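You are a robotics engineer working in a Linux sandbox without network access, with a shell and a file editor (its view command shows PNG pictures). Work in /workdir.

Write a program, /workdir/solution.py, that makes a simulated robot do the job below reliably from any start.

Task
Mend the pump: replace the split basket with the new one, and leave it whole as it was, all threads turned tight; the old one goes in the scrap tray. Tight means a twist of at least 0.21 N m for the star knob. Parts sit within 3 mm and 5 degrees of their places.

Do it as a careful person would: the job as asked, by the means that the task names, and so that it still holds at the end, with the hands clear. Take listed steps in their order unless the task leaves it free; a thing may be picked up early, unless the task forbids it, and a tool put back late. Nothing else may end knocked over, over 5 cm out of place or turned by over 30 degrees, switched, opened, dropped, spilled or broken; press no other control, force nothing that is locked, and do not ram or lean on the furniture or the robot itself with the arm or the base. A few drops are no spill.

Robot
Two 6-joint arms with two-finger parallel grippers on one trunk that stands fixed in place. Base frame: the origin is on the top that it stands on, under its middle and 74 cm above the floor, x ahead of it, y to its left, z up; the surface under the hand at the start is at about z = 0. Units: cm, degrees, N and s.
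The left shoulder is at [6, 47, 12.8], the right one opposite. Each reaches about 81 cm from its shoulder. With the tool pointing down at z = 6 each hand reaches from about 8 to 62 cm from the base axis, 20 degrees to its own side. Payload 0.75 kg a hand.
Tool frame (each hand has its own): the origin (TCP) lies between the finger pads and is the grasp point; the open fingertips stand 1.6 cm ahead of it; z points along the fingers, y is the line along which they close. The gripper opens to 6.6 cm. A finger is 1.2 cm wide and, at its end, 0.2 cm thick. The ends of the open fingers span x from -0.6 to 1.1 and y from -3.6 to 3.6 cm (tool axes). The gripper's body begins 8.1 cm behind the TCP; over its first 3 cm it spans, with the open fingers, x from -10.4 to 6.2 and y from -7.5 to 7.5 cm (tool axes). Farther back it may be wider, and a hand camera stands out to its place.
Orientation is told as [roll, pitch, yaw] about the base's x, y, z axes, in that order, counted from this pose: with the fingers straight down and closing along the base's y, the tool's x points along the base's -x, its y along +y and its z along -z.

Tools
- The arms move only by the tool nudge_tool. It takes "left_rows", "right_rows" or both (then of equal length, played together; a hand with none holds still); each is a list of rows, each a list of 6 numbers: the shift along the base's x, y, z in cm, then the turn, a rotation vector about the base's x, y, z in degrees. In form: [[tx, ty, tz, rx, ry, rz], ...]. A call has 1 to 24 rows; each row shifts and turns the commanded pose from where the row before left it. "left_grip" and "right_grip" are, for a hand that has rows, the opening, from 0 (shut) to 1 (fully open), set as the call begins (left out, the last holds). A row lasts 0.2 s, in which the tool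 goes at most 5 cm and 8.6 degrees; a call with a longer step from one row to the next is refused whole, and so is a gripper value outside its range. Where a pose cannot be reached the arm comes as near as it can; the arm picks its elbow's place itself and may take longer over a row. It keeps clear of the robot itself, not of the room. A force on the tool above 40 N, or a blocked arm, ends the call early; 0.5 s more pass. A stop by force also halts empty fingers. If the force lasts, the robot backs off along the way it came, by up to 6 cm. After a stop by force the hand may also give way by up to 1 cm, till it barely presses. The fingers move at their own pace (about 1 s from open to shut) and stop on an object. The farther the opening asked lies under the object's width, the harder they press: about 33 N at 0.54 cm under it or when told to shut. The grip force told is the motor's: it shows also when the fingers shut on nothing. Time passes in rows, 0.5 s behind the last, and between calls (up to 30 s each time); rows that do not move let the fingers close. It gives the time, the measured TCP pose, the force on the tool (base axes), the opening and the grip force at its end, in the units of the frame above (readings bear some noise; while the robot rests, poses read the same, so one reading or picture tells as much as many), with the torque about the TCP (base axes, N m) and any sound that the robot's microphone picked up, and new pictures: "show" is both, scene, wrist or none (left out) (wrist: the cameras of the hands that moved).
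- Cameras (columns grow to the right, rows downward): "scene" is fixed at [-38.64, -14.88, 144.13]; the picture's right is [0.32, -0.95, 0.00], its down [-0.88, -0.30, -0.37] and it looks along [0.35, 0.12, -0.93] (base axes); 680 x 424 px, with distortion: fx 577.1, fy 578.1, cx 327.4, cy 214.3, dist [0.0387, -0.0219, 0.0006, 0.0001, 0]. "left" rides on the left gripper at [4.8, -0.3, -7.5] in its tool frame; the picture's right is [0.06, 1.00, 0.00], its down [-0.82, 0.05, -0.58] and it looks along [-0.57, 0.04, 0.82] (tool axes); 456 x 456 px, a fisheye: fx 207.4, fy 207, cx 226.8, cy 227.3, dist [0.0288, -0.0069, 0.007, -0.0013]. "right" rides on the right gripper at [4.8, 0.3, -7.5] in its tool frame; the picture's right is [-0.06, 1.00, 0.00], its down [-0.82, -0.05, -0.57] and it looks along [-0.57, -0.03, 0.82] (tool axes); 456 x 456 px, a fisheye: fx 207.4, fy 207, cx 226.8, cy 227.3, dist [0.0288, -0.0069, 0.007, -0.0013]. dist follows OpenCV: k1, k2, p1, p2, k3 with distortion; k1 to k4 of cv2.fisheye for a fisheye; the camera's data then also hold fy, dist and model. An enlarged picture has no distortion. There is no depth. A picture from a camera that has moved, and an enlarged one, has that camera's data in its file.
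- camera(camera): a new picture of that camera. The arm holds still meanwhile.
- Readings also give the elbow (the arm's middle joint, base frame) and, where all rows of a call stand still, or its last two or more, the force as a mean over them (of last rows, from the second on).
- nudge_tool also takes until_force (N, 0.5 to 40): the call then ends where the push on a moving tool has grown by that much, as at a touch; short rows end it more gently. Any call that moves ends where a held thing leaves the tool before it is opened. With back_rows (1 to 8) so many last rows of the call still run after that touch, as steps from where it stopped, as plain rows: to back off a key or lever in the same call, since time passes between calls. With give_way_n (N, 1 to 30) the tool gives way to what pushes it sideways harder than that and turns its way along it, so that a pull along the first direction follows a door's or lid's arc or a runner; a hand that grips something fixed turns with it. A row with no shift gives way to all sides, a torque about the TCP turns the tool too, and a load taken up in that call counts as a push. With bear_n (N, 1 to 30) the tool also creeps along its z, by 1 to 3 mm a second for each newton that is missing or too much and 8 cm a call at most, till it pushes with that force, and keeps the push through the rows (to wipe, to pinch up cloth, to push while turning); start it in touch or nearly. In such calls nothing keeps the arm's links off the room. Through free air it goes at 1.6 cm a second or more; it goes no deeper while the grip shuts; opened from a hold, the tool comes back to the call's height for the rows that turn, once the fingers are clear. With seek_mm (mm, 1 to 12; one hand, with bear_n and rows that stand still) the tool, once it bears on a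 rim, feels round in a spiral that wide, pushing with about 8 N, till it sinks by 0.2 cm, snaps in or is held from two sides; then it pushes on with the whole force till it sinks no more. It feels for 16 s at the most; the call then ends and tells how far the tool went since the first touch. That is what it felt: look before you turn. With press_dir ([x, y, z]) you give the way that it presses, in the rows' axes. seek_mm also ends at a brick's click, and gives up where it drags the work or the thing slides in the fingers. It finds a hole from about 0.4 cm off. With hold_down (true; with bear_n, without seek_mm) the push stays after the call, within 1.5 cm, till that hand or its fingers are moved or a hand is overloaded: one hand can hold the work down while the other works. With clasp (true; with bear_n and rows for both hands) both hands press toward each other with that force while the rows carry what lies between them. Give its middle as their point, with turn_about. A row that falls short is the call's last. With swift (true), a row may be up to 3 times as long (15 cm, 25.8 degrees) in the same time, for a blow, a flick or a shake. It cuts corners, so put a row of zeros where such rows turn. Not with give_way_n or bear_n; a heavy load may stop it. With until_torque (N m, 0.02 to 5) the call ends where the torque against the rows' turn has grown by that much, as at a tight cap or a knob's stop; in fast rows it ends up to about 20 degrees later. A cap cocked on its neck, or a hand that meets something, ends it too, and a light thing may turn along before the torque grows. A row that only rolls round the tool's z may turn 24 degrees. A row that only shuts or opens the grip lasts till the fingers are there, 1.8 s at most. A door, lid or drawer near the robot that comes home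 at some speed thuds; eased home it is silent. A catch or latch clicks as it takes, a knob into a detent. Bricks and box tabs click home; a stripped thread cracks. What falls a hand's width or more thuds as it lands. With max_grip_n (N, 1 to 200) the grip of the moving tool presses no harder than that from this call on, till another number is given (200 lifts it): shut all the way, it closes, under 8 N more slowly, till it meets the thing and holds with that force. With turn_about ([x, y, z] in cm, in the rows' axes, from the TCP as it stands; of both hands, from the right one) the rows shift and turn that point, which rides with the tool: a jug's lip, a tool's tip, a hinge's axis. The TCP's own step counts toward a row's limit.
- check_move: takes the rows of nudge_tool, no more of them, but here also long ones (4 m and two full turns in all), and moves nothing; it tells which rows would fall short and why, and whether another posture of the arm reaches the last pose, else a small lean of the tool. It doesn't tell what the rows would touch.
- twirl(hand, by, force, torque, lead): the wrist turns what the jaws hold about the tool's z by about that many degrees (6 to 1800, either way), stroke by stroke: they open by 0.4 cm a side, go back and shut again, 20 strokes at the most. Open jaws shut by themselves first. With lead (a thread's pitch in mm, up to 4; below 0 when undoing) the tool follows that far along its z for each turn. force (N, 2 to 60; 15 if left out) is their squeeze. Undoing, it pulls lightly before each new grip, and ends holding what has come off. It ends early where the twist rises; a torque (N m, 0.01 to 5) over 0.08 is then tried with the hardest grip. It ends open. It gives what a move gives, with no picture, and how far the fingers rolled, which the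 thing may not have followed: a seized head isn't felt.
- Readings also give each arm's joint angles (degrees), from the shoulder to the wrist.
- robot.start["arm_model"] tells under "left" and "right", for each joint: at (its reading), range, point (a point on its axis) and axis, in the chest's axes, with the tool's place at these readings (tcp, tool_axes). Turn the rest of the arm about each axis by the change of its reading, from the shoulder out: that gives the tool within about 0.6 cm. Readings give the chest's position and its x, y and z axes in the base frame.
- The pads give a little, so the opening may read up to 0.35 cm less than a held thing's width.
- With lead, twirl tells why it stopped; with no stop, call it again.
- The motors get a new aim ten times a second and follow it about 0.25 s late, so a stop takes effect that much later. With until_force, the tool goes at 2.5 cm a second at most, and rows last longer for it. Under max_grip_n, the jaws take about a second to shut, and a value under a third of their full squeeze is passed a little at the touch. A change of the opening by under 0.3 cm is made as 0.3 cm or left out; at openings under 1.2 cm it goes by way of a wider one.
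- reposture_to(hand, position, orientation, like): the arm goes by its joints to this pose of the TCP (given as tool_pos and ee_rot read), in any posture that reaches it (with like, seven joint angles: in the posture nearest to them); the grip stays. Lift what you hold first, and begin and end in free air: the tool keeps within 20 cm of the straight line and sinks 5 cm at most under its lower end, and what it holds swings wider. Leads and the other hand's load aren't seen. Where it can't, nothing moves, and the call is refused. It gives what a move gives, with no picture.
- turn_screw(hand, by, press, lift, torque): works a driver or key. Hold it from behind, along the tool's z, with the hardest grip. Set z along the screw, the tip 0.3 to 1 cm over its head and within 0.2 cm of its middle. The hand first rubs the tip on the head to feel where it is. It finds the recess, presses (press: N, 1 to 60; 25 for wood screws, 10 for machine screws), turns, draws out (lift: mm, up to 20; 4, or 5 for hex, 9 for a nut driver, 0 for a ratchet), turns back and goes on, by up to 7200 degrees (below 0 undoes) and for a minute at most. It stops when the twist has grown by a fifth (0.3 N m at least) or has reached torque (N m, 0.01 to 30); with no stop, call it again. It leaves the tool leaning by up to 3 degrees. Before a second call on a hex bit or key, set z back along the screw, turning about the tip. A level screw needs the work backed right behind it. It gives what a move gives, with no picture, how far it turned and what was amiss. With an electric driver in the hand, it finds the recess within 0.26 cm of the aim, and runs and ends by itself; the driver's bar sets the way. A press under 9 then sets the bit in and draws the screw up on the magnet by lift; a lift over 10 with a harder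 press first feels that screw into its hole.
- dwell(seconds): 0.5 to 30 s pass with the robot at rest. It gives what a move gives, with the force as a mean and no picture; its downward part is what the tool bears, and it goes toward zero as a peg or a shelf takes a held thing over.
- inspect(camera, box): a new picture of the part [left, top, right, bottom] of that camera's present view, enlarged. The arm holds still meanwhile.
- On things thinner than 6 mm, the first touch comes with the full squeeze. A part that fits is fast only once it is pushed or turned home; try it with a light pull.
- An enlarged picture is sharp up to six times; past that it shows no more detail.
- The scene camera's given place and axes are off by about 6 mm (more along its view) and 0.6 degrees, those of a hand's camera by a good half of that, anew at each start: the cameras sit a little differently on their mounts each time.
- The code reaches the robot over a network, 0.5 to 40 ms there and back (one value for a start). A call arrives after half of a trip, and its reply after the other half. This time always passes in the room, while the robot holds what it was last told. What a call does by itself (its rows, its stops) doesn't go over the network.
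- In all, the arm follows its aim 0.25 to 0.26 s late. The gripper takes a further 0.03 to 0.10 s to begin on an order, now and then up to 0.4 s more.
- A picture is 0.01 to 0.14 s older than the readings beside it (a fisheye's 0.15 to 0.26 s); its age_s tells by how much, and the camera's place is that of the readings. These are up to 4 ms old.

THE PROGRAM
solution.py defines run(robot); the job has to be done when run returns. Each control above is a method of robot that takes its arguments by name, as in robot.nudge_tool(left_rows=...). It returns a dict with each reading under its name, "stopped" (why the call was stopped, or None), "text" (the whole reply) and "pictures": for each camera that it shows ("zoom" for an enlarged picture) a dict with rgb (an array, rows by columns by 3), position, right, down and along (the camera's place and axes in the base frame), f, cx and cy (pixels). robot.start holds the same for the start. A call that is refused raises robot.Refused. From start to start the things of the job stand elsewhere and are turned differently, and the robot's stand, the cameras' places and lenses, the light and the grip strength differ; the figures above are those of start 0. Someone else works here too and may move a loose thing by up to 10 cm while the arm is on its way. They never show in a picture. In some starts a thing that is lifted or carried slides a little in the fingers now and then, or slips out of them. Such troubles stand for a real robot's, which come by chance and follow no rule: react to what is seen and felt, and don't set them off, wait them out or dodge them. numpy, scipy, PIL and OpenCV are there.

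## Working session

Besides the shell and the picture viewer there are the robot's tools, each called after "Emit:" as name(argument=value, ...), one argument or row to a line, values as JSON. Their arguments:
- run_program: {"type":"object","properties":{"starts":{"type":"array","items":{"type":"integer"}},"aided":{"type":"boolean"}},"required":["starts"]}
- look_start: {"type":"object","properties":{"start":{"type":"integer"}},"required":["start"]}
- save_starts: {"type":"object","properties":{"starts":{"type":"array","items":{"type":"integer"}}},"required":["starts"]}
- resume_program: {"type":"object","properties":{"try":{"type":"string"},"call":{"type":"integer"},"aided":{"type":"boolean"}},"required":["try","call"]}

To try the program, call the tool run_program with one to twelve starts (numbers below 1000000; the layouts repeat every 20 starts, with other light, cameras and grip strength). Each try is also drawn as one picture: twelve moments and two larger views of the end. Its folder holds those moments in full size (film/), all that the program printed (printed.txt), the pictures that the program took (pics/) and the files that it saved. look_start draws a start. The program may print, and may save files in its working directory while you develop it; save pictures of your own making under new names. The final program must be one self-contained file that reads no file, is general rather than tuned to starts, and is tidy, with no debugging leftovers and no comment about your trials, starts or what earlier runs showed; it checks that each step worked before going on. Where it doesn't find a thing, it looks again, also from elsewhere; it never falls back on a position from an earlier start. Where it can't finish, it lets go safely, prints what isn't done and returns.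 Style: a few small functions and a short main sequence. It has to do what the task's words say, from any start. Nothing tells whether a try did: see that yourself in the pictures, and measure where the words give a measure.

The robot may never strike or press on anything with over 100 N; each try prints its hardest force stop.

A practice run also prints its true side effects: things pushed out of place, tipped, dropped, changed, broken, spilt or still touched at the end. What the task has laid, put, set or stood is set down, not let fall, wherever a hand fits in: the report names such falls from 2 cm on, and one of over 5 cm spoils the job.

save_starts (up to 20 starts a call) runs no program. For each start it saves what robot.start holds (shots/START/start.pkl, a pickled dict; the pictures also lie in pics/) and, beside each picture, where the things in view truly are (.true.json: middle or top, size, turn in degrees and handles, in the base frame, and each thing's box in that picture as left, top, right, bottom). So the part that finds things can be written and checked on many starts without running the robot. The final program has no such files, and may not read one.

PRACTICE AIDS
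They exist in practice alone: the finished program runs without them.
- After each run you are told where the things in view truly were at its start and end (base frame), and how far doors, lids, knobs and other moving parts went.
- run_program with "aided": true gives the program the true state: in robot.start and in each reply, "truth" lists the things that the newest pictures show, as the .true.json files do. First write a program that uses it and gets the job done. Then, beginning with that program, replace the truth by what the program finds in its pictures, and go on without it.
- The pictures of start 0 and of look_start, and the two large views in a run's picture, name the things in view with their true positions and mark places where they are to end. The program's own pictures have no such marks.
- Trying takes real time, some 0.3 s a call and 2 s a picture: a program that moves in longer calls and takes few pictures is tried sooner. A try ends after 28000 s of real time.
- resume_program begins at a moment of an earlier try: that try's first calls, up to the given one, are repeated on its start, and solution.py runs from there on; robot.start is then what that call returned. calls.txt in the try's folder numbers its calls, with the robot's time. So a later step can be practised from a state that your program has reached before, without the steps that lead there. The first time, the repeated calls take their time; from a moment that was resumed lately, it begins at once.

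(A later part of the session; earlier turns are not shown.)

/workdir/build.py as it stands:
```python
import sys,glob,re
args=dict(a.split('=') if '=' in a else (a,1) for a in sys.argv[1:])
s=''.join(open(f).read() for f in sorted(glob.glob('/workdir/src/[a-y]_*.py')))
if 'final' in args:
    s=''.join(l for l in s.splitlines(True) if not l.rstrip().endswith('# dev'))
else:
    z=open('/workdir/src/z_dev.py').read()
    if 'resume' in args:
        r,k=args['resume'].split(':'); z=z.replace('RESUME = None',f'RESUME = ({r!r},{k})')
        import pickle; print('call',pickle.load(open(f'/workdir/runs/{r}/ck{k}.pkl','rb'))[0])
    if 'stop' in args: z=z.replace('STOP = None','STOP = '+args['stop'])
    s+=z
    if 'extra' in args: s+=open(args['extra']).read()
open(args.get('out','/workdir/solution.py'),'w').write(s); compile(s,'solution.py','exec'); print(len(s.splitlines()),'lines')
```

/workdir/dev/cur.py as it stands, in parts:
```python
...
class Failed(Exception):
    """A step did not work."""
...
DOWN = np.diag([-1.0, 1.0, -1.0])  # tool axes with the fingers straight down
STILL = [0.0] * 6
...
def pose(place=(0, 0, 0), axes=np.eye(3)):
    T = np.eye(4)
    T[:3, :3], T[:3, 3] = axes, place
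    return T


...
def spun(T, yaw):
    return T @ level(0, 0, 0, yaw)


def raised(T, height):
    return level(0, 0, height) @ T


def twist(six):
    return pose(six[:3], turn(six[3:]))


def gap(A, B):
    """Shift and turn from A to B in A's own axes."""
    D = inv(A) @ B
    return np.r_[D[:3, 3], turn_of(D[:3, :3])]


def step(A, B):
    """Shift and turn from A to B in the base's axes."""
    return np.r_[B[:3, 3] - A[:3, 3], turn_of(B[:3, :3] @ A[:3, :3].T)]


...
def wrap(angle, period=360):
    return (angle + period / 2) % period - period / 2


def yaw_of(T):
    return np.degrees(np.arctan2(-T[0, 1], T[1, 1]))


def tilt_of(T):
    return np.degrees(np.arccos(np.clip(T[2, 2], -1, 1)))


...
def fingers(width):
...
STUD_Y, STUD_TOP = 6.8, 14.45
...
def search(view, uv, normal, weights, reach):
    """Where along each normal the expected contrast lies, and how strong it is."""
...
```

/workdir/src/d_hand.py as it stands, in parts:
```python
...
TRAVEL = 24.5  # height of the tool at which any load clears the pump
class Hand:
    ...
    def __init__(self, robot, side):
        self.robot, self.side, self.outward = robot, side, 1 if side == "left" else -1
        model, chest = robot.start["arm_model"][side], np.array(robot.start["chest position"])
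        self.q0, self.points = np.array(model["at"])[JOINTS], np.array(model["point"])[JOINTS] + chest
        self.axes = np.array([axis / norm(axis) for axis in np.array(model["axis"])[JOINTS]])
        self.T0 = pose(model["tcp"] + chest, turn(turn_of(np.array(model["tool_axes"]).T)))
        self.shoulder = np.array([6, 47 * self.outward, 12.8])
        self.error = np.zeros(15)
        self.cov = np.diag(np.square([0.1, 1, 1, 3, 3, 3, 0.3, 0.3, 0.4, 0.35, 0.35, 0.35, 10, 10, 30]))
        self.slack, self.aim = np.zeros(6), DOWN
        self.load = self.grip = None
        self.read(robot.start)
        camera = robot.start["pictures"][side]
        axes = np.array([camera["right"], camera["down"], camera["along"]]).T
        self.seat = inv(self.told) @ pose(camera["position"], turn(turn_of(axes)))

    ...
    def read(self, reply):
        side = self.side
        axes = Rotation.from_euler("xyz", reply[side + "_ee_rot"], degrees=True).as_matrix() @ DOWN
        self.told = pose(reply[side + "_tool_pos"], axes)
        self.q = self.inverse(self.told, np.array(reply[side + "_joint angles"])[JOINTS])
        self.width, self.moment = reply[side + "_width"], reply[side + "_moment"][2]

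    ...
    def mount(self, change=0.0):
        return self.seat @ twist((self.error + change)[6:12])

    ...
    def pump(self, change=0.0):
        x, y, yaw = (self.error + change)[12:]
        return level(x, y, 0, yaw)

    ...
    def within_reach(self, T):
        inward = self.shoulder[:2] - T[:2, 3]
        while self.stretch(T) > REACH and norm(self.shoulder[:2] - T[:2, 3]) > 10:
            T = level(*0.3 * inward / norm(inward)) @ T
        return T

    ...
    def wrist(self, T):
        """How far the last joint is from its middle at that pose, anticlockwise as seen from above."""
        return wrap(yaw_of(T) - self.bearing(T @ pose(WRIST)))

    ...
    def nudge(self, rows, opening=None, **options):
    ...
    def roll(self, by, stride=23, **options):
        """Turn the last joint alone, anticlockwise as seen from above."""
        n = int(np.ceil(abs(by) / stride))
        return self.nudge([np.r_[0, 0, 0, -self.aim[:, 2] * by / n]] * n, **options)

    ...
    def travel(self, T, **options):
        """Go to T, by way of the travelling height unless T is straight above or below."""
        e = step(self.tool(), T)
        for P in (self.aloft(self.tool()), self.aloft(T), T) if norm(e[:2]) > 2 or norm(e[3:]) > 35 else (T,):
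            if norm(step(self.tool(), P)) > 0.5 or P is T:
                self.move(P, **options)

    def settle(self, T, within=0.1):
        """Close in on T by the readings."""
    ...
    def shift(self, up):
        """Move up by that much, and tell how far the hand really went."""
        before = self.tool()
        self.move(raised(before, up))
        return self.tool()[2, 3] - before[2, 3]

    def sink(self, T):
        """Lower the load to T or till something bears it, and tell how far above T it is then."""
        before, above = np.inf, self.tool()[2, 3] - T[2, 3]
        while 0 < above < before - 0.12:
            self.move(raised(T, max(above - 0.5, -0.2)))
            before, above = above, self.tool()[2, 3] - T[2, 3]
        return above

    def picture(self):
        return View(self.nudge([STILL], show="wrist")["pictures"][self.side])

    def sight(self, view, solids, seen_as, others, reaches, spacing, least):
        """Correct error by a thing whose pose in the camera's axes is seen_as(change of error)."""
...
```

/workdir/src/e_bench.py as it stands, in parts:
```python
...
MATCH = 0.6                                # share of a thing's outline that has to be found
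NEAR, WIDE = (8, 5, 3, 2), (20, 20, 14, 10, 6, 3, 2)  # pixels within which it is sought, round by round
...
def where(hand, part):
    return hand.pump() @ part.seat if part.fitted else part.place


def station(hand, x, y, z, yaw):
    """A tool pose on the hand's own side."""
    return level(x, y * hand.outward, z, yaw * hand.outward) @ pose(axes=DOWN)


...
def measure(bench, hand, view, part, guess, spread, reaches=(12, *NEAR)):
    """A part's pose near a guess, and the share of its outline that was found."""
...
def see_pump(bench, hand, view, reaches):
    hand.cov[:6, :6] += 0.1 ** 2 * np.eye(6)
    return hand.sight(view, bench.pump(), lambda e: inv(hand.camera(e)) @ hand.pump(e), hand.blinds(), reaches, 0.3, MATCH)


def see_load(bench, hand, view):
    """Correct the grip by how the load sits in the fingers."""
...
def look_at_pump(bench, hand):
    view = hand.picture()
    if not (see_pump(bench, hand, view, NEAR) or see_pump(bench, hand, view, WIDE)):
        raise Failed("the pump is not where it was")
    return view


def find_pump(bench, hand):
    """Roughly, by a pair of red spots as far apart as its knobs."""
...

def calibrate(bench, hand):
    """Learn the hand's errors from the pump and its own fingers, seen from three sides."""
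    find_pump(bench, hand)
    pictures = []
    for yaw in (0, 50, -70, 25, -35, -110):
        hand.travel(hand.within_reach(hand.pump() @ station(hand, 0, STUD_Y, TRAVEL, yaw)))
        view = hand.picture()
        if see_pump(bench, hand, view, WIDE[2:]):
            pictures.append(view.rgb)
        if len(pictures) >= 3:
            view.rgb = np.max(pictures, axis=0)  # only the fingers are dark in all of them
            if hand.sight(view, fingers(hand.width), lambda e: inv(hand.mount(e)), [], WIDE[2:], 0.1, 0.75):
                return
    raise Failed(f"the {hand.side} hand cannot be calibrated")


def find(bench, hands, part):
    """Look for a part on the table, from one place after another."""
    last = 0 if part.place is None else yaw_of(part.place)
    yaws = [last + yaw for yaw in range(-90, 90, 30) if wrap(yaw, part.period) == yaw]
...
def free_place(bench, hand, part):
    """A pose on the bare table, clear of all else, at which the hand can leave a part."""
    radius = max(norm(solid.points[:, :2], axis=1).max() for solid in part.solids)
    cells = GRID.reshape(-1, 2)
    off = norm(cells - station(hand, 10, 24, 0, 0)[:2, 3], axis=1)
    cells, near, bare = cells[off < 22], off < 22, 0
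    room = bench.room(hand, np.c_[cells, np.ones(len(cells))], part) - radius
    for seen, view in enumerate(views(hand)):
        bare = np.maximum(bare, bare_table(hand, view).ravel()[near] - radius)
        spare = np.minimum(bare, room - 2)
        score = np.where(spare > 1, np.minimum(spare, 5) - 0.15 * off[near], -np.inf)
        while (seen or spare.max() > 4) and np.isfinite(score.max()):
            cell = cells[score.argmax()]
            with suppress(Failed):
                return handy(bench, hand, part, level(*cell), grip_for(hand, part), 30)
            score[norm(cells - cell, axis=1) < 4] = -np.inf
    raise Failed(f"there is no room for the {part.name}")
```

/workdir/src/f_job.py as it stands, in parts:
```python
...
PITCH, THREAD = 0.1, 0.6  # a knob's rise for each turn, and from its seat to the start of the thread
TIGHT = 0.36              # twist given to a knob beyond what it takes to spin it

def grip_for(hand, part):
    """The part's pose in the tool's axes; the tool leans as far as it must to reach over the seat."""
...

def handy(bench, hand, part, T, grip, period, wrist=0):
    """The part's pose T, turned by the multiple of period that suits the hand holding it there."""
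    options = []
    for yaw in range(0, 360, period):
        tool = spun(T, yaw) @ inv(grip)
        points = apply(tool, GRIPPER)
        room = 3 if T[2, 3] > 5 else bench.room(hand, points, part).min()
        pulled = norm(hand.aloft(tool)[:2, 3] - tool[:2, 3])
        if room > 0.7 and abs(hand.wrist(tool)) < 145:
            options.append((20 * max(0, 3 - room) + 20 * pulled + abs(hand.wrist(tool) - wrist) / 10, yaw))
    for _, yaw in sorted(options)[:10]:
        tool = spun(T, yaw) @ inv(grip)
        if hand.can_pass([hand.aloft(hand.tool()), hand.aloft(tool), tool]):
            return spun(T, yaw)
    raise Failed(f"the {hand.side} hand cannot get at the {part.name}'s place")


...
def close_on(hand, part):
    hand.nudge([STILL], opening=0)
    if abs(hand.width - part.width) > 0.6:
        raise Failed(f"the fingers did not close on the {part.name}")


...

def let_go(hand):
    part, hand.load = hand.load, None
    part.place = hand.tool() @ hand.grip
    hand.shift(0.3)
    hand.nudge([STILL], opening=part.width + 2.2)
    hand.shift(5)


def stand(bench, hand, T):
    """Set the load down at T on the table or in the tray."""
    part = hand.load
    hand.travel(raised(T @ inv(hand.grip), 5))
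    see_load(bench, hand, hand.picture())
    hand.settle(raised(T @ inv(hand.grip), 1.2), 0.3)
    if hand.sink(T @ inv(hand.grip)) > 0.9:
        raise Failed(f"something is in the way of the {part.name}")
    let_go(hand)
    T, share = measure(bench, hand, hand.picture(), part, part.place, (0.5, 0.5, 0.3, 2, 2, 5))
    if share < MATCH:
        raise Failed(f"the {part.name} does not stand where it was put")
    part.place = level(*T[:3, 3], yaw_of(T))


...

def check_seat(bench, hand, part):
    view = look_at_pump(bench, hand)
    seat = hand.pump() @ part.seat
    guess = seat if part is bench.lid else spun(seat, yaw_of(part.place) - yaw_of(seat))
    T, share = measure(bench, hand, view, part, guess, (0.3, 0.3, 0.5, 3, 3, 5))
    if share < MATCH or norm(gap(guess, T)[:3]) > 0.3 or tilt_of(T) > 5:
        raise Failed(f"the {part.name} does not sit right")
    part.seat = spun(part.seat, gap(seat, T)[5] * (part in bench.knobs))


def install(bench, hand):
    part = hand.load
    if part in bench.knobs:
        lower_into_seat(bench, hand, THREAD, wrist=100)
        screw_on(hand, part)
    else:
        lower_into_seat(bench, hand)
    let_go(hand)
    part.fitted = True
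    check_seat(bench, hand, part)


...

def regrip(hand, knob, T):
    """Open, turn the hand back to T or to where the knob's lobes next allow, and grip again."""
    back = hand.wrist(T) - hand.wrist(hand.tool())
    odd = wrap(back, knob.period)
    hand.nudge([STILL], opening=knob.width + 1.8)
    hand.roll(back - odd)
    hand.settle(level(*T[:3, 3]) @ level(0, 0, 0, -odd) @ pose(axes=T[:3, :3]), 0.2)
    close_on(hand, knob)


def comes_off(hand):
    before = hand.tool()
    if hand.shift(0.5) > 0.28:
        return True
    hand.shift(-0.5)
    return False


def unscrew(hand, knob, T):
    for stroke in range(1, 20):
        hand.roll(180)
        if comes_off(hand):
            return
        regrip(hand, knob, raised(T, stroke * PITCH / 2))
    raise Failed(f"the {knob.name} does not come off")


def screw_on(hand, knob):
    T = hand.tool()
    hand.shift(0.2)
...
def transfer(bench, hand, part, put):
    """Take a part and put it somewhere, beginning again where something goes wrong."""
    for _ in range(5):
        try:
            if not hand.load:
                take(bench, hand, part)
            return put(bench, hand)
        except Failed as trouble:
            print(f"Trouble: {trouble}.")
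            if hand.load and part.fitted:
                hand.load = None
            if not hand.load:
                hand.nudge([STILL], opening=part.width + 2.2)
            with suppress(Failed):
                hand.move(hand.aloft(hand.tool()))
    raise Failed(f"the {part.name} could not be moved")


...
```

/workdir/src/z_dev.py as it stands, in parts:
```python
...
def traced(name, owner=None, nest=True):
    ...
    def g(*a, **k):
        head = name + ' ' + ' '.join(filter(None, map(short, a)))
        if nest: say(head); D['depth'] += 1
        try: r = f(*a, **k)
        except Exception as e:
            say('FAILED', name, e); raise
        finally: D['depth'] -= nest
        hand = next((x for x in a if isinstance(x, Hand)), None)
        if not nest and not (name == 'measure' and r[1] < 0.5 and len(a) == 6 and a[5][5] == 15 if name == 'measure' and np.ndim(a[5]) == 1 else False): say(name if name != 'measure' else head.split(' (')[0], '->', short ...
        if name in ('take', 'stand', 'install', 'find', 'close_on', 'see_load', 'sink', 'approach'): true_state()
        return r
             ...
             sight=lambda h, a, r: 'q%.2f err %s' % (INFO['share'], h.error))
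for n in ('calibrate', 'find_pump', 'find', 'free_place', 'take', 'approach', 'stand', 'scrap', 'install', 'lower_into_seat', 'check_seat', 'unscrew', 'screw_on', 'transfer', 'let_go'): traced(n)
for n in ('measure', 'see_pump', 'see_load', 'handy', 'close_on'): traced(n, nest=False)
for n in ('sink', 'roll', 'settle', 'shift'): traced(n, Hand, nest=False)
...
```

View /workdir/pics/m.png

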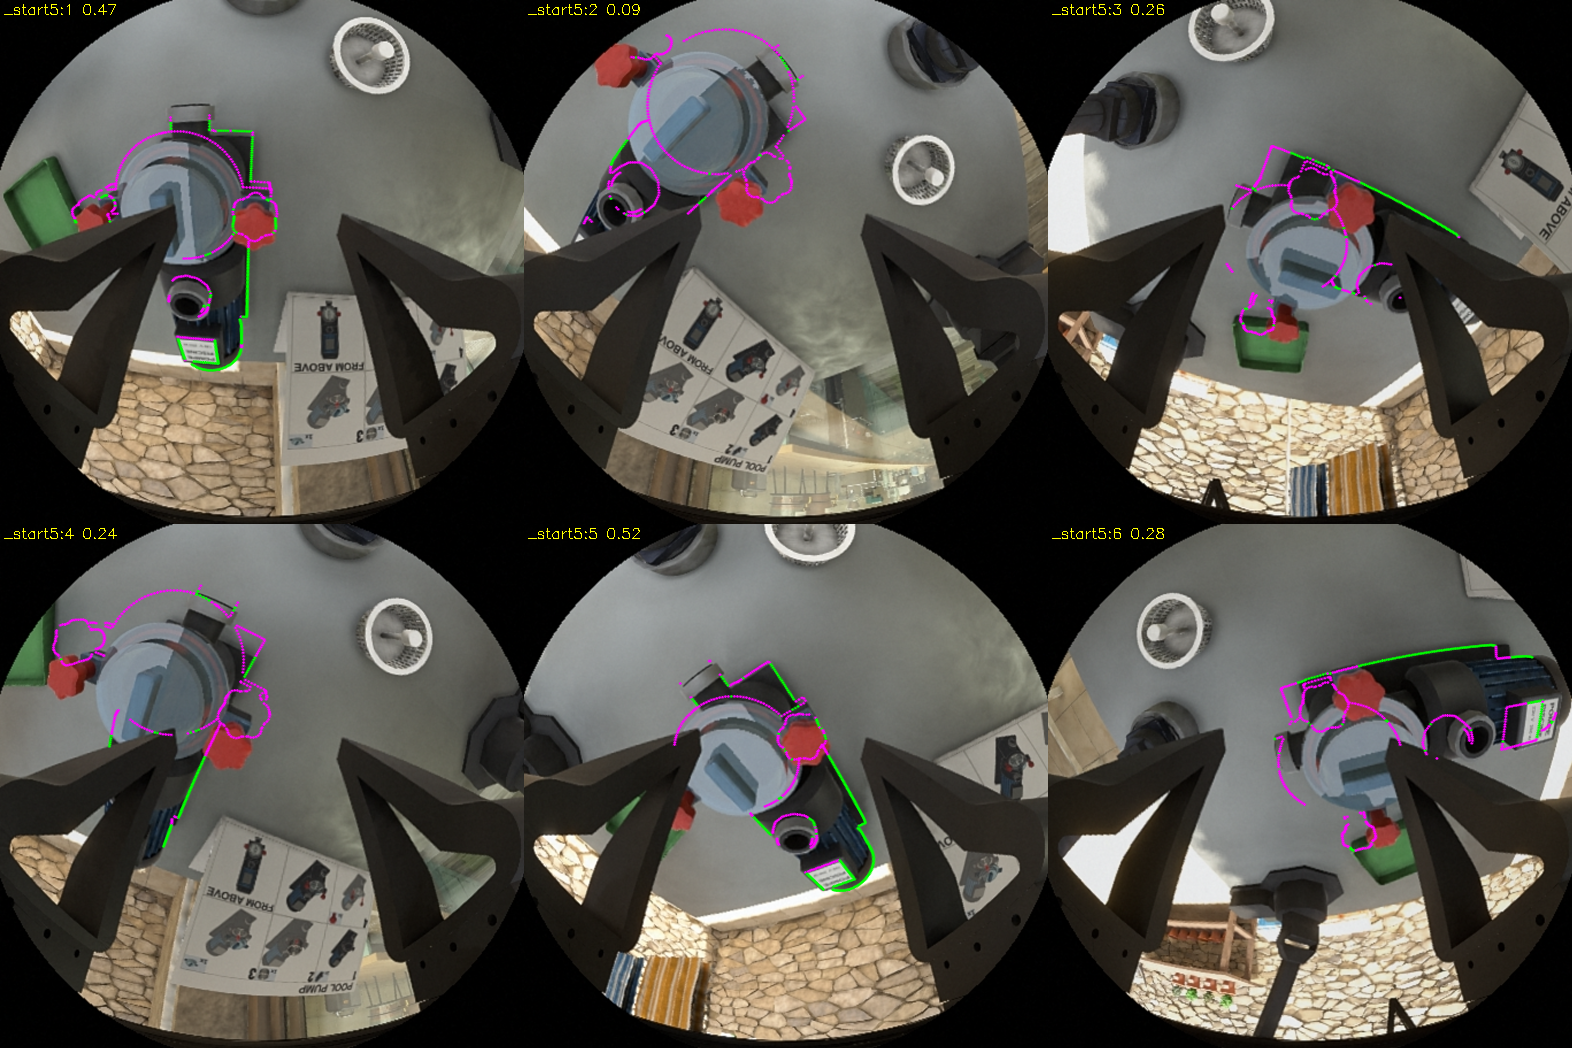

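```bash
cd /workdir; cat > dev/sub.py <<'E'
def sub(p,*pairs):
    p='/workdir/src/'+p; s=open(p).read()
    for a,b in pairs:
        assert s.count(a)==1,(p,a,s.count(a)); s=s.replace(a,b)
    open(p,'w').write(s)
def func(p,name,text,method=False):
    import re
    p='/workdir/src/'+p; s=open(p).read(); ind='    ' if method else ''
    a=s.index('\n'+ind+'def '+name+'(')+1
    m=re.search(r'\n\n    def |\n\n\n' if method else r'\n\n\n',s[a:]); b=a+m.start() if m else len(s)-1
    s=s[:a]+text.strip('\n')+s[b:] if text else s[:a-(1 if method else 2)]+s[b+1:]
    open(p,'w').write(s)
E
python3 - <<'E'
exec(open('/workdir/dev/sub.py').read())
sub('d_hand.py',('n = int(np.ceil(abs(by) / stride))','n = int(abs(by) / stride) + 1'),
('''            before, above = above, self.tool()[2, 3] - T[2, 3]
''','''            before, above = above, self.tool()[2, 3] - T[2, 3]
        if above > 0:
            self.shift(0.3)
'''),
("[1.5, 1, 1" if False else "[0.1, 1, 1, 3, 3, 3, 0.3","[0.1, 1, 1, 3, 3, 4, 0.3"))
sub('e_bench.py',("    hand.cov[:6, :6] += 0.1 ** 2 * np.eye(6)\n","    hand.cov += np.diag(np.square([0.1] * 6 + [0] * 6 + [0.05, 0.05, 0.2]))\n"),
("grip_for(hand, part), 30)","grip_for(hand, part), 30, margin=3)"))
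func('e_bench.py','calibrate','''
def calibrate(bench, hand):
    """Learn the hand's errors from the pump, seen from several sides, and from its own fingers."""
    find_pump(bench, hand)
    over = hand.within_reach(hand.pump() @ station(hand, 0, STUD_Y, TRAVEL, 0))
    hand.travel(hand.tool() @ twist(0.4 * gap(hand.tool(), over)))
    see_pump(bench, hand, hand.picture(), WIDE)
    pictures = []
    for yaw in (0, 50, -70, 25, -35, -110):
        hand.travel(hand.within_reach(hand.pump() @ station(hand, 0, STUD_Y, TRAVEL, yaw)))
        view = hand.picture()
        if see_pump(bench, hand, view, WIDE):
            pictures.append(view.rgb)
        if len(pictures) >= 3:
            view.rgb = np.max(pictures, axis=0)  # only the fingers are dark in all of them
            if hand.sight(view, fingers(hand.width), lambda e: inv(hand.mount(e)), [], WIDE[2:], 0.1, 0.75):
                return
    raise Failed(f"the {hand.side} hand cannot be calibrated")
''')
sub('f_job.py',("period, wrist=0):","period, wrist=0, margin=0.5):"),("if room > 0.7 and","if room >= margin and"))
func('f_job.py','let_go','''
def let_go(hand):
    part, hand.load = hand.load, None
    part.place = hand.tool() @ hand.grip
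    hand.nudge([STILL], opening=part.width + 2.2)
''')
sub('f_job.py',('''    if hand.sink(T @ inv(hand.grip)) > 0.9:
        raise Failed(f"something is in the way of the {part.name}")
    let_go(hand)
''','''    if hand.sink(raised(T @ inv(hand.grip), -0.3)) > 1.1:
        raise Failed(f"something is in the way of the {part.name}")
    let_go(hand)
    hand.shift(5)
'''))
func('f_job.py','lower_into_seat','''
def lower_into_seat(bench, hand):
    """Line the load up with its seat by the camera and lower it; a knob is felt onto its stud."""
    part, knob = hand.load, hand.load in bench.knobs
    seat = handy(bench, hand, part, hand.pump() @ part.seat, hand.grip, part.period, 100 * knob)
    part.seat = inv(hand.pump()) @ seat

    def tool(height):
        return hand.pump() @ raised(part.seat, height) @ inv(hand.grip)

    hand.travel(tool(part.entry[0]))
    for height in (*part.entry[1:], part.entry[-1]):
        if not see_load(bench, hand, look_at_pump(bench, hand)):
            raise Failed(f"the {part.name} cannot be made out in the fingers")
        hand.settle(tool(height))
    if hand.sink(tool(THREAD * knob)) > 0.3 and knob:
        hand.nudge([STILL], bear_n=8, seek_mm=4)
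    if step(tool(THREAD * knob), hand.tool())[2] > (0.3 if knob else 0.5):
        raise Failed(f"the {part.name} does not go into its seat")
''')
func('f_job.py','check_seat','''
def check_seat(bench, hand, part):
    view = look_at_pump(bench, hand)
    T, share = measure(bench, hand, view, part, where(hand, part), (0.3, 0.3, 0.5, 3, 3, 5))
    if share < MATCH or norm(gap(where(hand, part), T)[:3]) > 0.3 or tilt_of(T) > 5:
        raise Failed(f"the {part.name} does not sit right")
''')
func('f_job.py','install','''
def install(bench, hand):
    part = hand.load
    lower_into_seat(bench, hand)
    let_go(hand)
    part.fitted = True
    if part in bench.knobs:
        screw_on(hand, part)
    hand.shift(5)
    check_seat(bench, hand, part)
''')
func('f_job.py','regrip','''
def regrip(hand, knob, T):
    """Open, turn the hand back to T or as near to it as the knob's lobes allow, and grip again."""
    back = hand.wrist(T) - hand.wrist(hand.tool())
    odd = wrap(back, knob.period)
    if abs(back - odd) > 1:
        hand.nudge([STILL], opening=knob.width + 1.8)
        hand.roll(back - odd)
    hand.settle(spun(T, odd), 0.15)
    close_on(hand, knob)
''')
func('f_job.py','comes_off','')
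func('f_job.py','unscrew','''
def unscrew(hand, knob, T):
    """Undo a gripped knob by half turns, till it follows a light pull."""
    for stroke in range(1, 20):
        hand.roll(180)
        if hand.shift(0.5) > 0.28:
            return
        hand.shift(-0.5)
        regrip(hand, knob, raised(T, stroke * PITCH / 2))
    raise Failed(f"the {knob.name} does not come off")
''')
func('f_job.py','wind_up','') if False else None
func('f_job.py','screw_on','''
def wind_up(hand, idle):
    """Turn on in small steps; True when the twist has come to TIGHT."""
    for _ in range(10):
        hand.roll(-4)
        if hand.moment > idle + TIGHT:
            return True
    return False


def screw_on(hand, knob):
    """Turn a knob that rests on its stud by half turns till it is tight, pressing at first."""
    T, idle = where(hand, knob) @ pose((0, 0, knob.hold), DOWN), [0.1]
    for stroke in range(20):
        regrip(hand, knob, raised(T, max(0, THREAD - stroke * PITCH / 2)))
        if stroke < 3:
            hand.shift(-0.3)
        if not hand.roll(-180, 23 if stroke < 9 else 8, until_torque=0.15)["stopped"]:
            idle.append(hand.moment)
        elif wind_up(hand, np.median(idle)):
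            knob.seat = spun(knob.seat, yaw_of(hand.tool()) - yaw_of(T))
            hand.nudge([STILL], opening=knob.width + 2.2)
            return
    raise Failed(f"the {knob.name} does not get tight")
''')
sub('f_job.py',('''            if hand.load and part.fitted:
                hand.load = None
''',''),("TIGHT = 0.36 ","TIGHT = 0.3  "))
sub('z_dev.py',("'transfer', 'let_go')","'transfer')"),("if name in ('take',","if name in ('let_go', 'take',"),("for n in ('measure', 'see_pump',","for n in ('let_go', 'measure', 'see_pump',"))
E
python3 build.py; sed -n '/^def regrip/,/^def wind_up/p' src/f_job.py
```

```text
1070 lines
def regrip(hand, knob, T):
    """Open, turn the hand back to T or as near to it as the knob's lobes allow, and grip again."""
    back = hand.wrist(T) - hand.wrist(hand.tool())
    odd = wrap(back, knob.period)
    if abs(back - odd) > 1:
        hand.nudge([STILL], opening=knob.width + 1.8)
        hand.roll(back - odd)
    hand.settle(spun(T, odd), 0.15)
    close_on(hand, knob)


def unscrew(hand, knob, T):
    """Undo a gripped knob by half turns, till it follows a light pull."""
    for stroke in range(1, 20):
        hand.roll(180)
        if hand.shift(0.5) > 0.28:
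            return
        hand.shift(-0.5)
        regrip(hand, knob, raised(T, stroke * PITCH / 2))
    raise Failed(f"the {knob.name} does not come off")


def wind_up(hand, idle):
```

```bash
cd /workdir; python3 - <<'E'
exec(open('/workdir/dev/sub.py').read())
sub('f_job.py',('''    if abs(back - odd) > 1:
        hand.nudge([STILL], opening=knob.width + 1.8)
        hand.roll(back - odd)
''','''    hand.nudge([STILL], opening=knob.width + 1.8)
    hand.roll(back - odd)
'''))
E
python3 build.py
```

```text
1069 lines
```

Emit:
run_program(
  starts=[0,2,3,4,5,6,7,8,10,11],
  aided=true,
)

```text
start 0: the program ran to its end; ended at 538 s after 466 calls; force stops 1, the hardest at 40 N; side effects: none; picture: runs/023_start0/film.png
truly, at the start (base frame, cm): new basket middle [4.8, 16.5, 4.0], turned -175.0 degrees; strainer lid middle [16.0, -1.0, 14.4], turned -90.0 degrees; star knob middle [16.0, 5.8, 15.1], turned -90.0 degrees; star knob middle [16.0, -7.8, 15.1], turned -90.0 degrees; poolpump scrap top [10.4, -25.5, 0.4], turned -95.0 degrees; pool pump middle [26.4, -1.0, 7.3], turned -90.0 degrees; pool pump leaflet middle [39.7, 31.5, 13.3], turned -88.0 degrees; scrap tray middle [10.4, -25.5, 1.4], turned -95.0 degrees
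truly, at the end (base frame, cm): strainer lid middle [16.0, -1.1, 14.4], turned -90.0 degrees; star knob middle [14.2, 35.4, 1.5], turned 121.0 degrees; star knob middle [27.0, -24.2, 1.8], turned -30.0 degrees; split basket middle [10.8, -25.5, 4.4], turned -91.0 degrees; poolpump scrap top [10.4, -25.5, 0.4], turned -95.0 degrees; pool pump leaflet middle [39.7, 31.5, 13.3], turned -88.0 degrees; scrap tray middle [10.4, -25.5, 1.4], turned -95.0 degrees; garden sliding door middle [41.7, 76.3, 39.4], slid to 125.0 (shut 0.0, open 125.0)
truly, parts that move: garden sliding door slides from 0 (shut) to 1250 (open) mm: 1250 at the start, 1250 to 1250 on the way, 1250 at the end
Trouble: the left hand was stopped: stopped in row 1 (left hand): the force on the tool passed its limit at 40 N (the readings are from after the stop); the commanded pose is now the measured one.
Trouble: the left hand cannot get at the left star knob's place.
Trouble: the left hand cannot get at the left star knob's place.
Trouble: the left hand cannot get at the left star knob's place.
Trouble: the left hand cannot get at the left star knob's place.
Trouble: the left hand cannot get at the left star knob's place.
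Stopped: the left star knob could not be moved. Not done: fit the left star knob, fit the right star knob.
t 538 cpu 17 calls 466 pics 50

start 2: the program ran to its end; ended at 74 s after 42 calls; force stops 0; side effects: none; picture: runs/023_start2/film.png
truly, at the start (base frame, cm): new basket middle [17.7, 25.3, 4.0], turned -154.0 degrees; strainer lid middle [16.0, 4.0, 14.4], turned -90.0 degrees; star knob middle [16.0, 10.8, 15.1], turned -90.0 degrees; star knob middle [16.0, -2.8, 15.1], turned -90.0 degrees; poolpump scrap top [21.4, -23.8, 0.4], turned -71.0 degrees; pool pump middle [26.4, 4.0, 7.3], turned -90.0 degrees; pool pump leaflet middle [46.3, 37.1, 13.3], turned -97.0 degrees; scrap tray middle [21.4, -23.8, 1.4], turned -71.0 degrees
truly, at the end (base frame, cm): new basket middle [17.7, 25.3, 4.0], turned -154.0 degrees; strainer lid middle [16.0, 4.0, 14.4], turned -90.0 degrees; star knob middle [16.0, 10.8, 15.1], turned -90.0 degrees; star knob middle [16.0, -2.8, 15.1], turned -90.0 degrees; poolpump scrap top [21.4, -23.8, 0.4], turned -71.0 degrees; pool pump leaflet middle [46.3, 37.1, 13.3], turned -97.0 degrees; scrap tray middle [21.4, -23.8, 1.4], turned -71.0 degrees; pool pump middle [26.4, 4.0, 7.3], turned -90.0 degrees
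Stopped: the right hand cannot find the pump. Not done: find the things, take off the left star knob, take off the right star knob, take off the lid, scrap the split basket, fit the new basket, fit the lid, fit the left star knob, fit the right star knob.
t 74 cpu 10 calls 42 pics 11

start 3: the program ran to its end; ended at 829 s after 668 calls; force stops 1, the hardest at 40 N; side effects: none; picture: runs/023_start3/film.png
truly, at the start (base frame, cm): new basket middle [27.9, 27.8, 4.0], turned 133.0 degrees; strainer lid middle [26.0, 4.0, 14.4], turned -90.0 degrees; star knob middle [26.0, 10.8, 15.1], turned -90.0 degrees; star knob middle [26.0, -2.8, 15.1], turned -90.0 degrees; poolpump scrap top [33.8, -20.9, 0.4], turned -72.0 degrees; pool pump middle [36.4, 4.0, 7.3], turned -90.0 degrees; scrap tray middle [33.8, -20.9, 1.4], turned -72.0 degrees; pool pump leaflet middle [55.1, 38.1, 13.3], turned -93.0 degrees
truly, at the end (base frame, cm): strainer lid middle [26.0, 4.0, 14.4], turned -90.0 degrees; star knob middle [26.0, 10.8, 15.1], turned 133.0 degrees; star knob middle [26.0, -2.8, 15.1], turned 79.0 degrees; split basket middle [34.3, -20.8, 4.4], turned -119.0 degrees; poolpump scrap top [33.8, -20.9, 0.4], turned -72.0 degrees; scrap tray middle [33.8, -20.9, 1.4], turned -72.0 degrees; pool pump leaflet middle [55.1, 38.1, 13.3], turned -93.0 degrees
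Trouble: the left hand was stopped: stopped in row 1 (left hand): the force on the tool passed its limit at 40 N (the readings are from after the stop); the commanded pose is now the measured one.
The pump is mended.
t 829 cpu 21 calls 668 pics 55

start 4: the program ran to its end; ended at 888 s after 698 calls; force stops 0; side effects: none; picture: runs/023_start4/film.png
truly, at the start (base frame, cm): new basket middle [29.7, 30.3, 4.0], turned 27.0 degrees; strainer lid middle [26.0, 4.0, 14.4], turned -90.0 degrees; star knob middle [26.0, 10.8, 15.1], turned -90.0 degrees; star knob middle [26.0, -2.8, 15.1], turned -90.0 degrees; poolpump scrap top [39.5, -26.5, 0.4], turned -94.0 degrees; pool pump middle [36.4, 4.0, 7.3], turned -90.0 degrees; pool pump leaflet middle [52.2, 38.8, 13.3], turned -75.0 degrees; scrap tray middle [39.5, -26.5, 1.4], turned -94.0 degrees
truly, at the end (base frame, cm): strainer lid middle [26.0, 3.9, 14.4], turned -91.0 degrees; star knob middle [26.0, 10.8, 15.1], turned 136.0 degrees; star knob middle [26.0, -2.8, 15.1], turned 61.0 degrees; split basket middle [39.6, -26.5, 4.4], turned -139.0 degrees; poolpump scrap top [39.5, -26.5, 0.4], turned -94.0 degrees; pool pump leaflet middle [52.2, 38.8, 13.3], turned -75.0 degrees; scrap tray middle [39.5, -26.5, 1.4], turned -94.0 degrees
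Trouble: the split basket is not to be found.
The pump is mended.
t 888 cpu 20 calls 698 pics 61

start 5: the program ran to its end; ended at 396 s after 322 calls; force stops 0; side effects: none; picture: runs/023_start5/film.png
truly, at the start (base frame, cm): new basket middle [9.5, 12.2, 4.0], turned -49.0 degrees; strainer lid middle [26.0, -6.0, 14.4], turned -90.0 degrees; star knob middle [26.0, 0.8, 15.1], turned -90.0 degrees; star knob middle [26.0, -12.8, 15.1], turned -90.0 degrees; poolpump scrap top [30.5, -37.9, 0.4], turned -74.0 degrees; scrap tray middle [30.5, -37.9, 1.4], turned -74.0 degrees; garden sliding door middle [51.7, 71.3, 39.4], slid to 125.0 (shut 0.0, open 125.0); pool pump middle [36.4, -6.0, 7.3], turned -90.0 degrees; pool pump leaflet middle [56.9, 27.7, 13.3], turned -92.0 degrees
truly, at the end (base frame, cm): new basket middle [9.5, 12.2, 4.0], turned -49.0 degrees; strainer lid middle [26.0, -5.9, 14.4], turned -90.0 degrees; star knob middle [9.8, 25.4, 1.8], turned 1.0 degrees; star knob middle [10.0, -23.8, 1.8], turned 59.0 degrees; poolpump scrap top [30.5, -37.9, 0.4], turned -74.0 degrees; scrap tray middle [30.5, -37.9, 1.4], turned -74.0 degrees; pool pump leaflet middle [56.9, 27.7, 13.3], turned -92.0 degrees; garden sliding door middle [51.7, 71.3, 39.4], slid to 125.0 (shut 0.0, open 125.0); pool pump middle [36.4, -6.0, 7.3], turned -90.0 degrees
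truly, parts that move: garden sliding door slides from 0 (shut) to 1250 (open) mm: 1250 at the start, 1250 to 1250 on the way, 1250 at the end
Trouble: the right hand is held up.
Stopped: there is no room for the lid. Not done: take off the lid, scrap the split basket, fit the new basket, fit the lid, fit the left star knob, fit the right star knob.
t 396 cpu 14 calls 322 pics 29

start 6: the program ran to its end; ended at 804 s after 636 calls; force stops 0; side effects: none; picture: runs/023_start6/film.png
truly, at the start (base frame, cm): new basket middle [5.0, 11.5, 4.0], turned 180.0 degrees; strainer lid middle [21.0, -1.0, 14.4], turned -90.0 degrees; star knob middle [21.0, 5.8, 15.1], turned -90.0 degrees; star knob middle [21.0, -7.8, 15.1], turned -90.0 degrees; poolpump scrap top [25.5, -24.5, 0.4], turned -93.0 degrees; pool pump middle [31.4, -1.0, 7.3], turned -90.0 degrees; scrap tray middle [25.5, -24.5, 1.4], turned -93.0 degrees; pool pump leaflet middle [42.7, 33.3, 13.3], turned -93.0 degrees
truly, at the end (base frame, cm): strainer lid middle [20.9, -1.0, 14.4], turned -90.0 degrees; star knob middle [21.0, 5.8, 15.1], turned -120.0 degrees; star knob middle [21.0, -7.8, 15.1], turned 61.0 degrees; split basket middle [25.5, -24.2, 4.4], turned -120.0 degrees; poolpump scrap top [25.5, -24.5, 0.4], turned -93.0 degrees; pool pump leaflet middle [42.7, 33.3, 13.3], turned -93.0 degrees; scrap tray middle [25.5, -24.5, 1.4], turned -93.0 degrees; garden sliding door middle [46.7, 76.3, 39.4], slid to 125.0 (shut 0.0, open 125.0)
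truly, parts that move: garden sliding door slides from 0 (shut) to 1250 (open) mm: 1250 at the start, 1250 to 1250 on the way, 1250 at the end
The pump is mended.
t 804 cpu 21 calls 636 pics 54

start 7: the program ran to its end; ended at 697 s after 555 calls; force stops 1, the hardest at 40 N; side effects: none; picture: runs/023_start7/film.png
truly, at the start (base frame, cm): new basket middle [12.7, 26.2, 4.0], turned 132.0 degrees; strainer lid middle [16.0, 4.0, 14.4], turned -90.0 degrees; star knob middle [16.0, 10.8, 15.1], turned -90.0 degrees; star knob middle [16.0, -2.8, 15.1], turned -90.0 degrees; poolpump scrap top [28.9, -28.5, 0.4], turned -100.0 degrees; pool pump middle [26.4, 4.0, 7.3], turned -90.0 degrees; pool pump leaflet middle [39.7, 36.2, 13.3], turned -78.0 degrees; scrap tray middle [28.9, -28.5, 1.4], turned -100.0 degrees
truly, at the end (base frame, cm): strainer lid middle [16.1, 3.9, 14.4], turned -90.0 degrees; star knob middle [19.5, 15.7, 1.3], turned -110.0 degrees; star knob middle [9.4, -23.3, 1.8], turned 1.0 degrees; split basket middle [29.3, -28.2, 4.4], turned -134.0 degrees; poolpump scrap top [28.9, -28.5, 0.4], turned -100.0 degrees; pool pump leaflet middle [39.7, 36.2, 13.3], turned -78.0 degrees; scrap tray middle [28.9, -28.5, 1.4], turned -100.0 degrees; pool pump middle [26.4, 4.0, 7.3], turned -90.0 degrees
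Trouble: the right hand is held up.
Trouble: the right hand was stopped: stopped in row 1 (right hand): the force on the tool passed its limit at 40 N (the readings are from after the stop); the commanded pose is now the measured one.
Trouble: the fingers did not close on the left star knob.
Trouble: the left star knob does not stay in sight.
Trouble: the left hand cannot get at the left star knob's place.
Trouble: the left hand cannot get at the left star knob's place.
Trouble: the left hand cannot get at the left star knob's place.
Stopped: the left star knob could not be moved. Not done: fit the left star knob, fit the right star knob.
t 697 cpu 27 calls 555 pics 68

start 8: the program ran to its end; ended at 890 s after 732 calls; force stops 0; side effects: none; picture: runs/023_start8/film.png
truly, at the start (base frame, cm): new basket middle [27.8, 17.1, 4.0], turned 2.0 degrees; strainer lid middle [21.0, -6.0, 14.4], turned -90.0 degrees; star knob middle [21.0, 0.8, 15.1], turned -90.0 degrees; star knob middle [21.0, -12.8, 15.1], turned -90.0 degrees; poolpump scrap top [33.6, -27.5, 0.4], turned -112.0 degrees; garden sliding door middle [46.7, 71.3, 39.4], slid to 125.0 (shut 0.0, open 125.0); pool pump middle [31.4, -6.0, 7.3], turned -90.0 degrees; scrap tray middle [33.6, -27.5, 1.4], turned -112.0 degrees; pool pump leaflet middle [52.7, 26.4, 13.3], turned -87.0 degrees
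truly, at the end (base frame, cm): strainer lid middle [21.1, -6.1, 14.4], turned -90.0 degrees; star knob middle [21.0, 0.8, 15.1], turned 72.0 degrees; star knob middle [21.0, -12.8, 15.1], turned 78.0 degrees; split basket middle [34.0, -27.3, 4.4], turned -136.0 degrees; poolpump scrap top [33.6, -27.5, 0.4], turned -112.0 degrees; scrap tray middle [33.6, -27.5, 1.4], turned -112.0 degrees; pool pump leaflet middle [52.7, 26.4, 13.3], turned -87.0 degrees; garden sliding door middle [46.7, 71.3, 39.4], slid to 125.0 (shut 0.0, open 125.0); pool pump middle [31.4, -6.0, 7.3], turned -90.0 degrees
truly, parts that move: garden sliding door slides from 0 (shut) to 1250 (open) mm: 1250 at the start, 1250 to 1250 on the way, 1250 at the end
Trouble: the new basket does not go into its seat.
Trouble: the left hand is held up.
Trouble: the new basket does not go into its seat.
Trouble: the left hand is held up.
Trouble: the lid does not go into its seat.
The pump is mended.
t 890 cpu 23 calls 732 pics 66

start 10: the program ran to its end; ended at 839 s after 681 calls; force stops 0; side effects: none; picture: runs/023_start10/film.png
truly, at the start (base frame, cm): new basket middle [20.4, 20.5, 4.0], turned 70.0 degrees; strainer lid middle [26.0, 4.0, 14.4], turned -90.0 degrees; star knob middle [26.0, 10.8, 15.1], turned -90.0 degrees; star knob middle [26.0, -2.8, 15.1], turned -90.0 degrees; poolpump scrap top [15.1, -17.1, 0.4], turned -92.0 degrees; pool pump middle [36.4, 4.0, 7.3], turned -90.0 degrees; pool pump leaflet middle [56.1, 39.1, 13.3], turned -81.0 degrees
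truly, at the end (base frame, cm): strainer lid middle [26.0, 3.9, 14.4], turned -90.0 degrees; star knob middle [26.0, 10.8, 15.1], turned 134.0 degrees; star knob middle [26.0, -2.8, 15.1], turned 63.0 degrees; split basket middle [15.3, -17.1, 4.4], turned -91.0 degrees; poolpump scrap top [15.1, -17.1, 0.4], turned -92.0 degrees; pool pump leaflet middle [56.1, 39.1, 13.3], turned -81.0 degrees; scrap tray middle [15.1, -17.1, 1.4], turned -92.0 degrees
The pump is mended.
t 840 cpu 21 calls 681 pics 54

start 11: the program ran to its end; ended at 816 s after 656 calls; force stops 0; side effects: none; picture: runs/023_start11/film.png
truly, at the start (base frame, cm): new basket middle [27.9, 24.0, 4.0], turned -50.0 degrees; strainer lid middle [21.0, -1.0, 14.4], turned -90.0 degrees; star knob middle [21.0, 5.8, 15.1], turned -90.0 degrees; star knob middle [21.0, -7.8, 15.1], turned -90.0 degrees; poolpump scrap top [24.3, -26.0, 0.4], turned -121.0 degrees; pool pump middle [31.4, -1.0, 7.3], turned -90.0 degrees; scrap tray middle [24.3, -26.0, 1.4], turned -121.0 degrees; pool pump leaflet middle [48.4, 33.0, 13.3], turned -91.0 degrees
truly, at the end (base frame, cm): strainer lid middle [21.1, -1.2, 14.4], turned -90.0 degrees; star knob middle [21.0, 5.7, 15.1], turned 59.0 degrees; star knob middle [21.0, -7.9, 15.1], turned 74.0 degrees; split basket middle [24.2, -25.9, 4.4], turned -121.0 degrees; poolpump scrap top [24.3, -26.0, 0.4], turned -121.0 degrees; pool pump leaflet middle [48.4, 33.0, 13.3], turned -91.0 degrees; scrap tray middle [24.3, -26.0, 1.4], turned -121.0 degrees; garden sliding door middle [46.7, 76.3, 39.4], slid to 125.0 (shut 0.0, open 125.0)
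truly, parts that move: garden sliding door slides from 0 (shut) to 1250 (open) mm: 1250 at the start, 1250 to 1250 on the way, 1250 at the end
The pump is mended.
t 816 cpu 21 calls 656 pics 54
```

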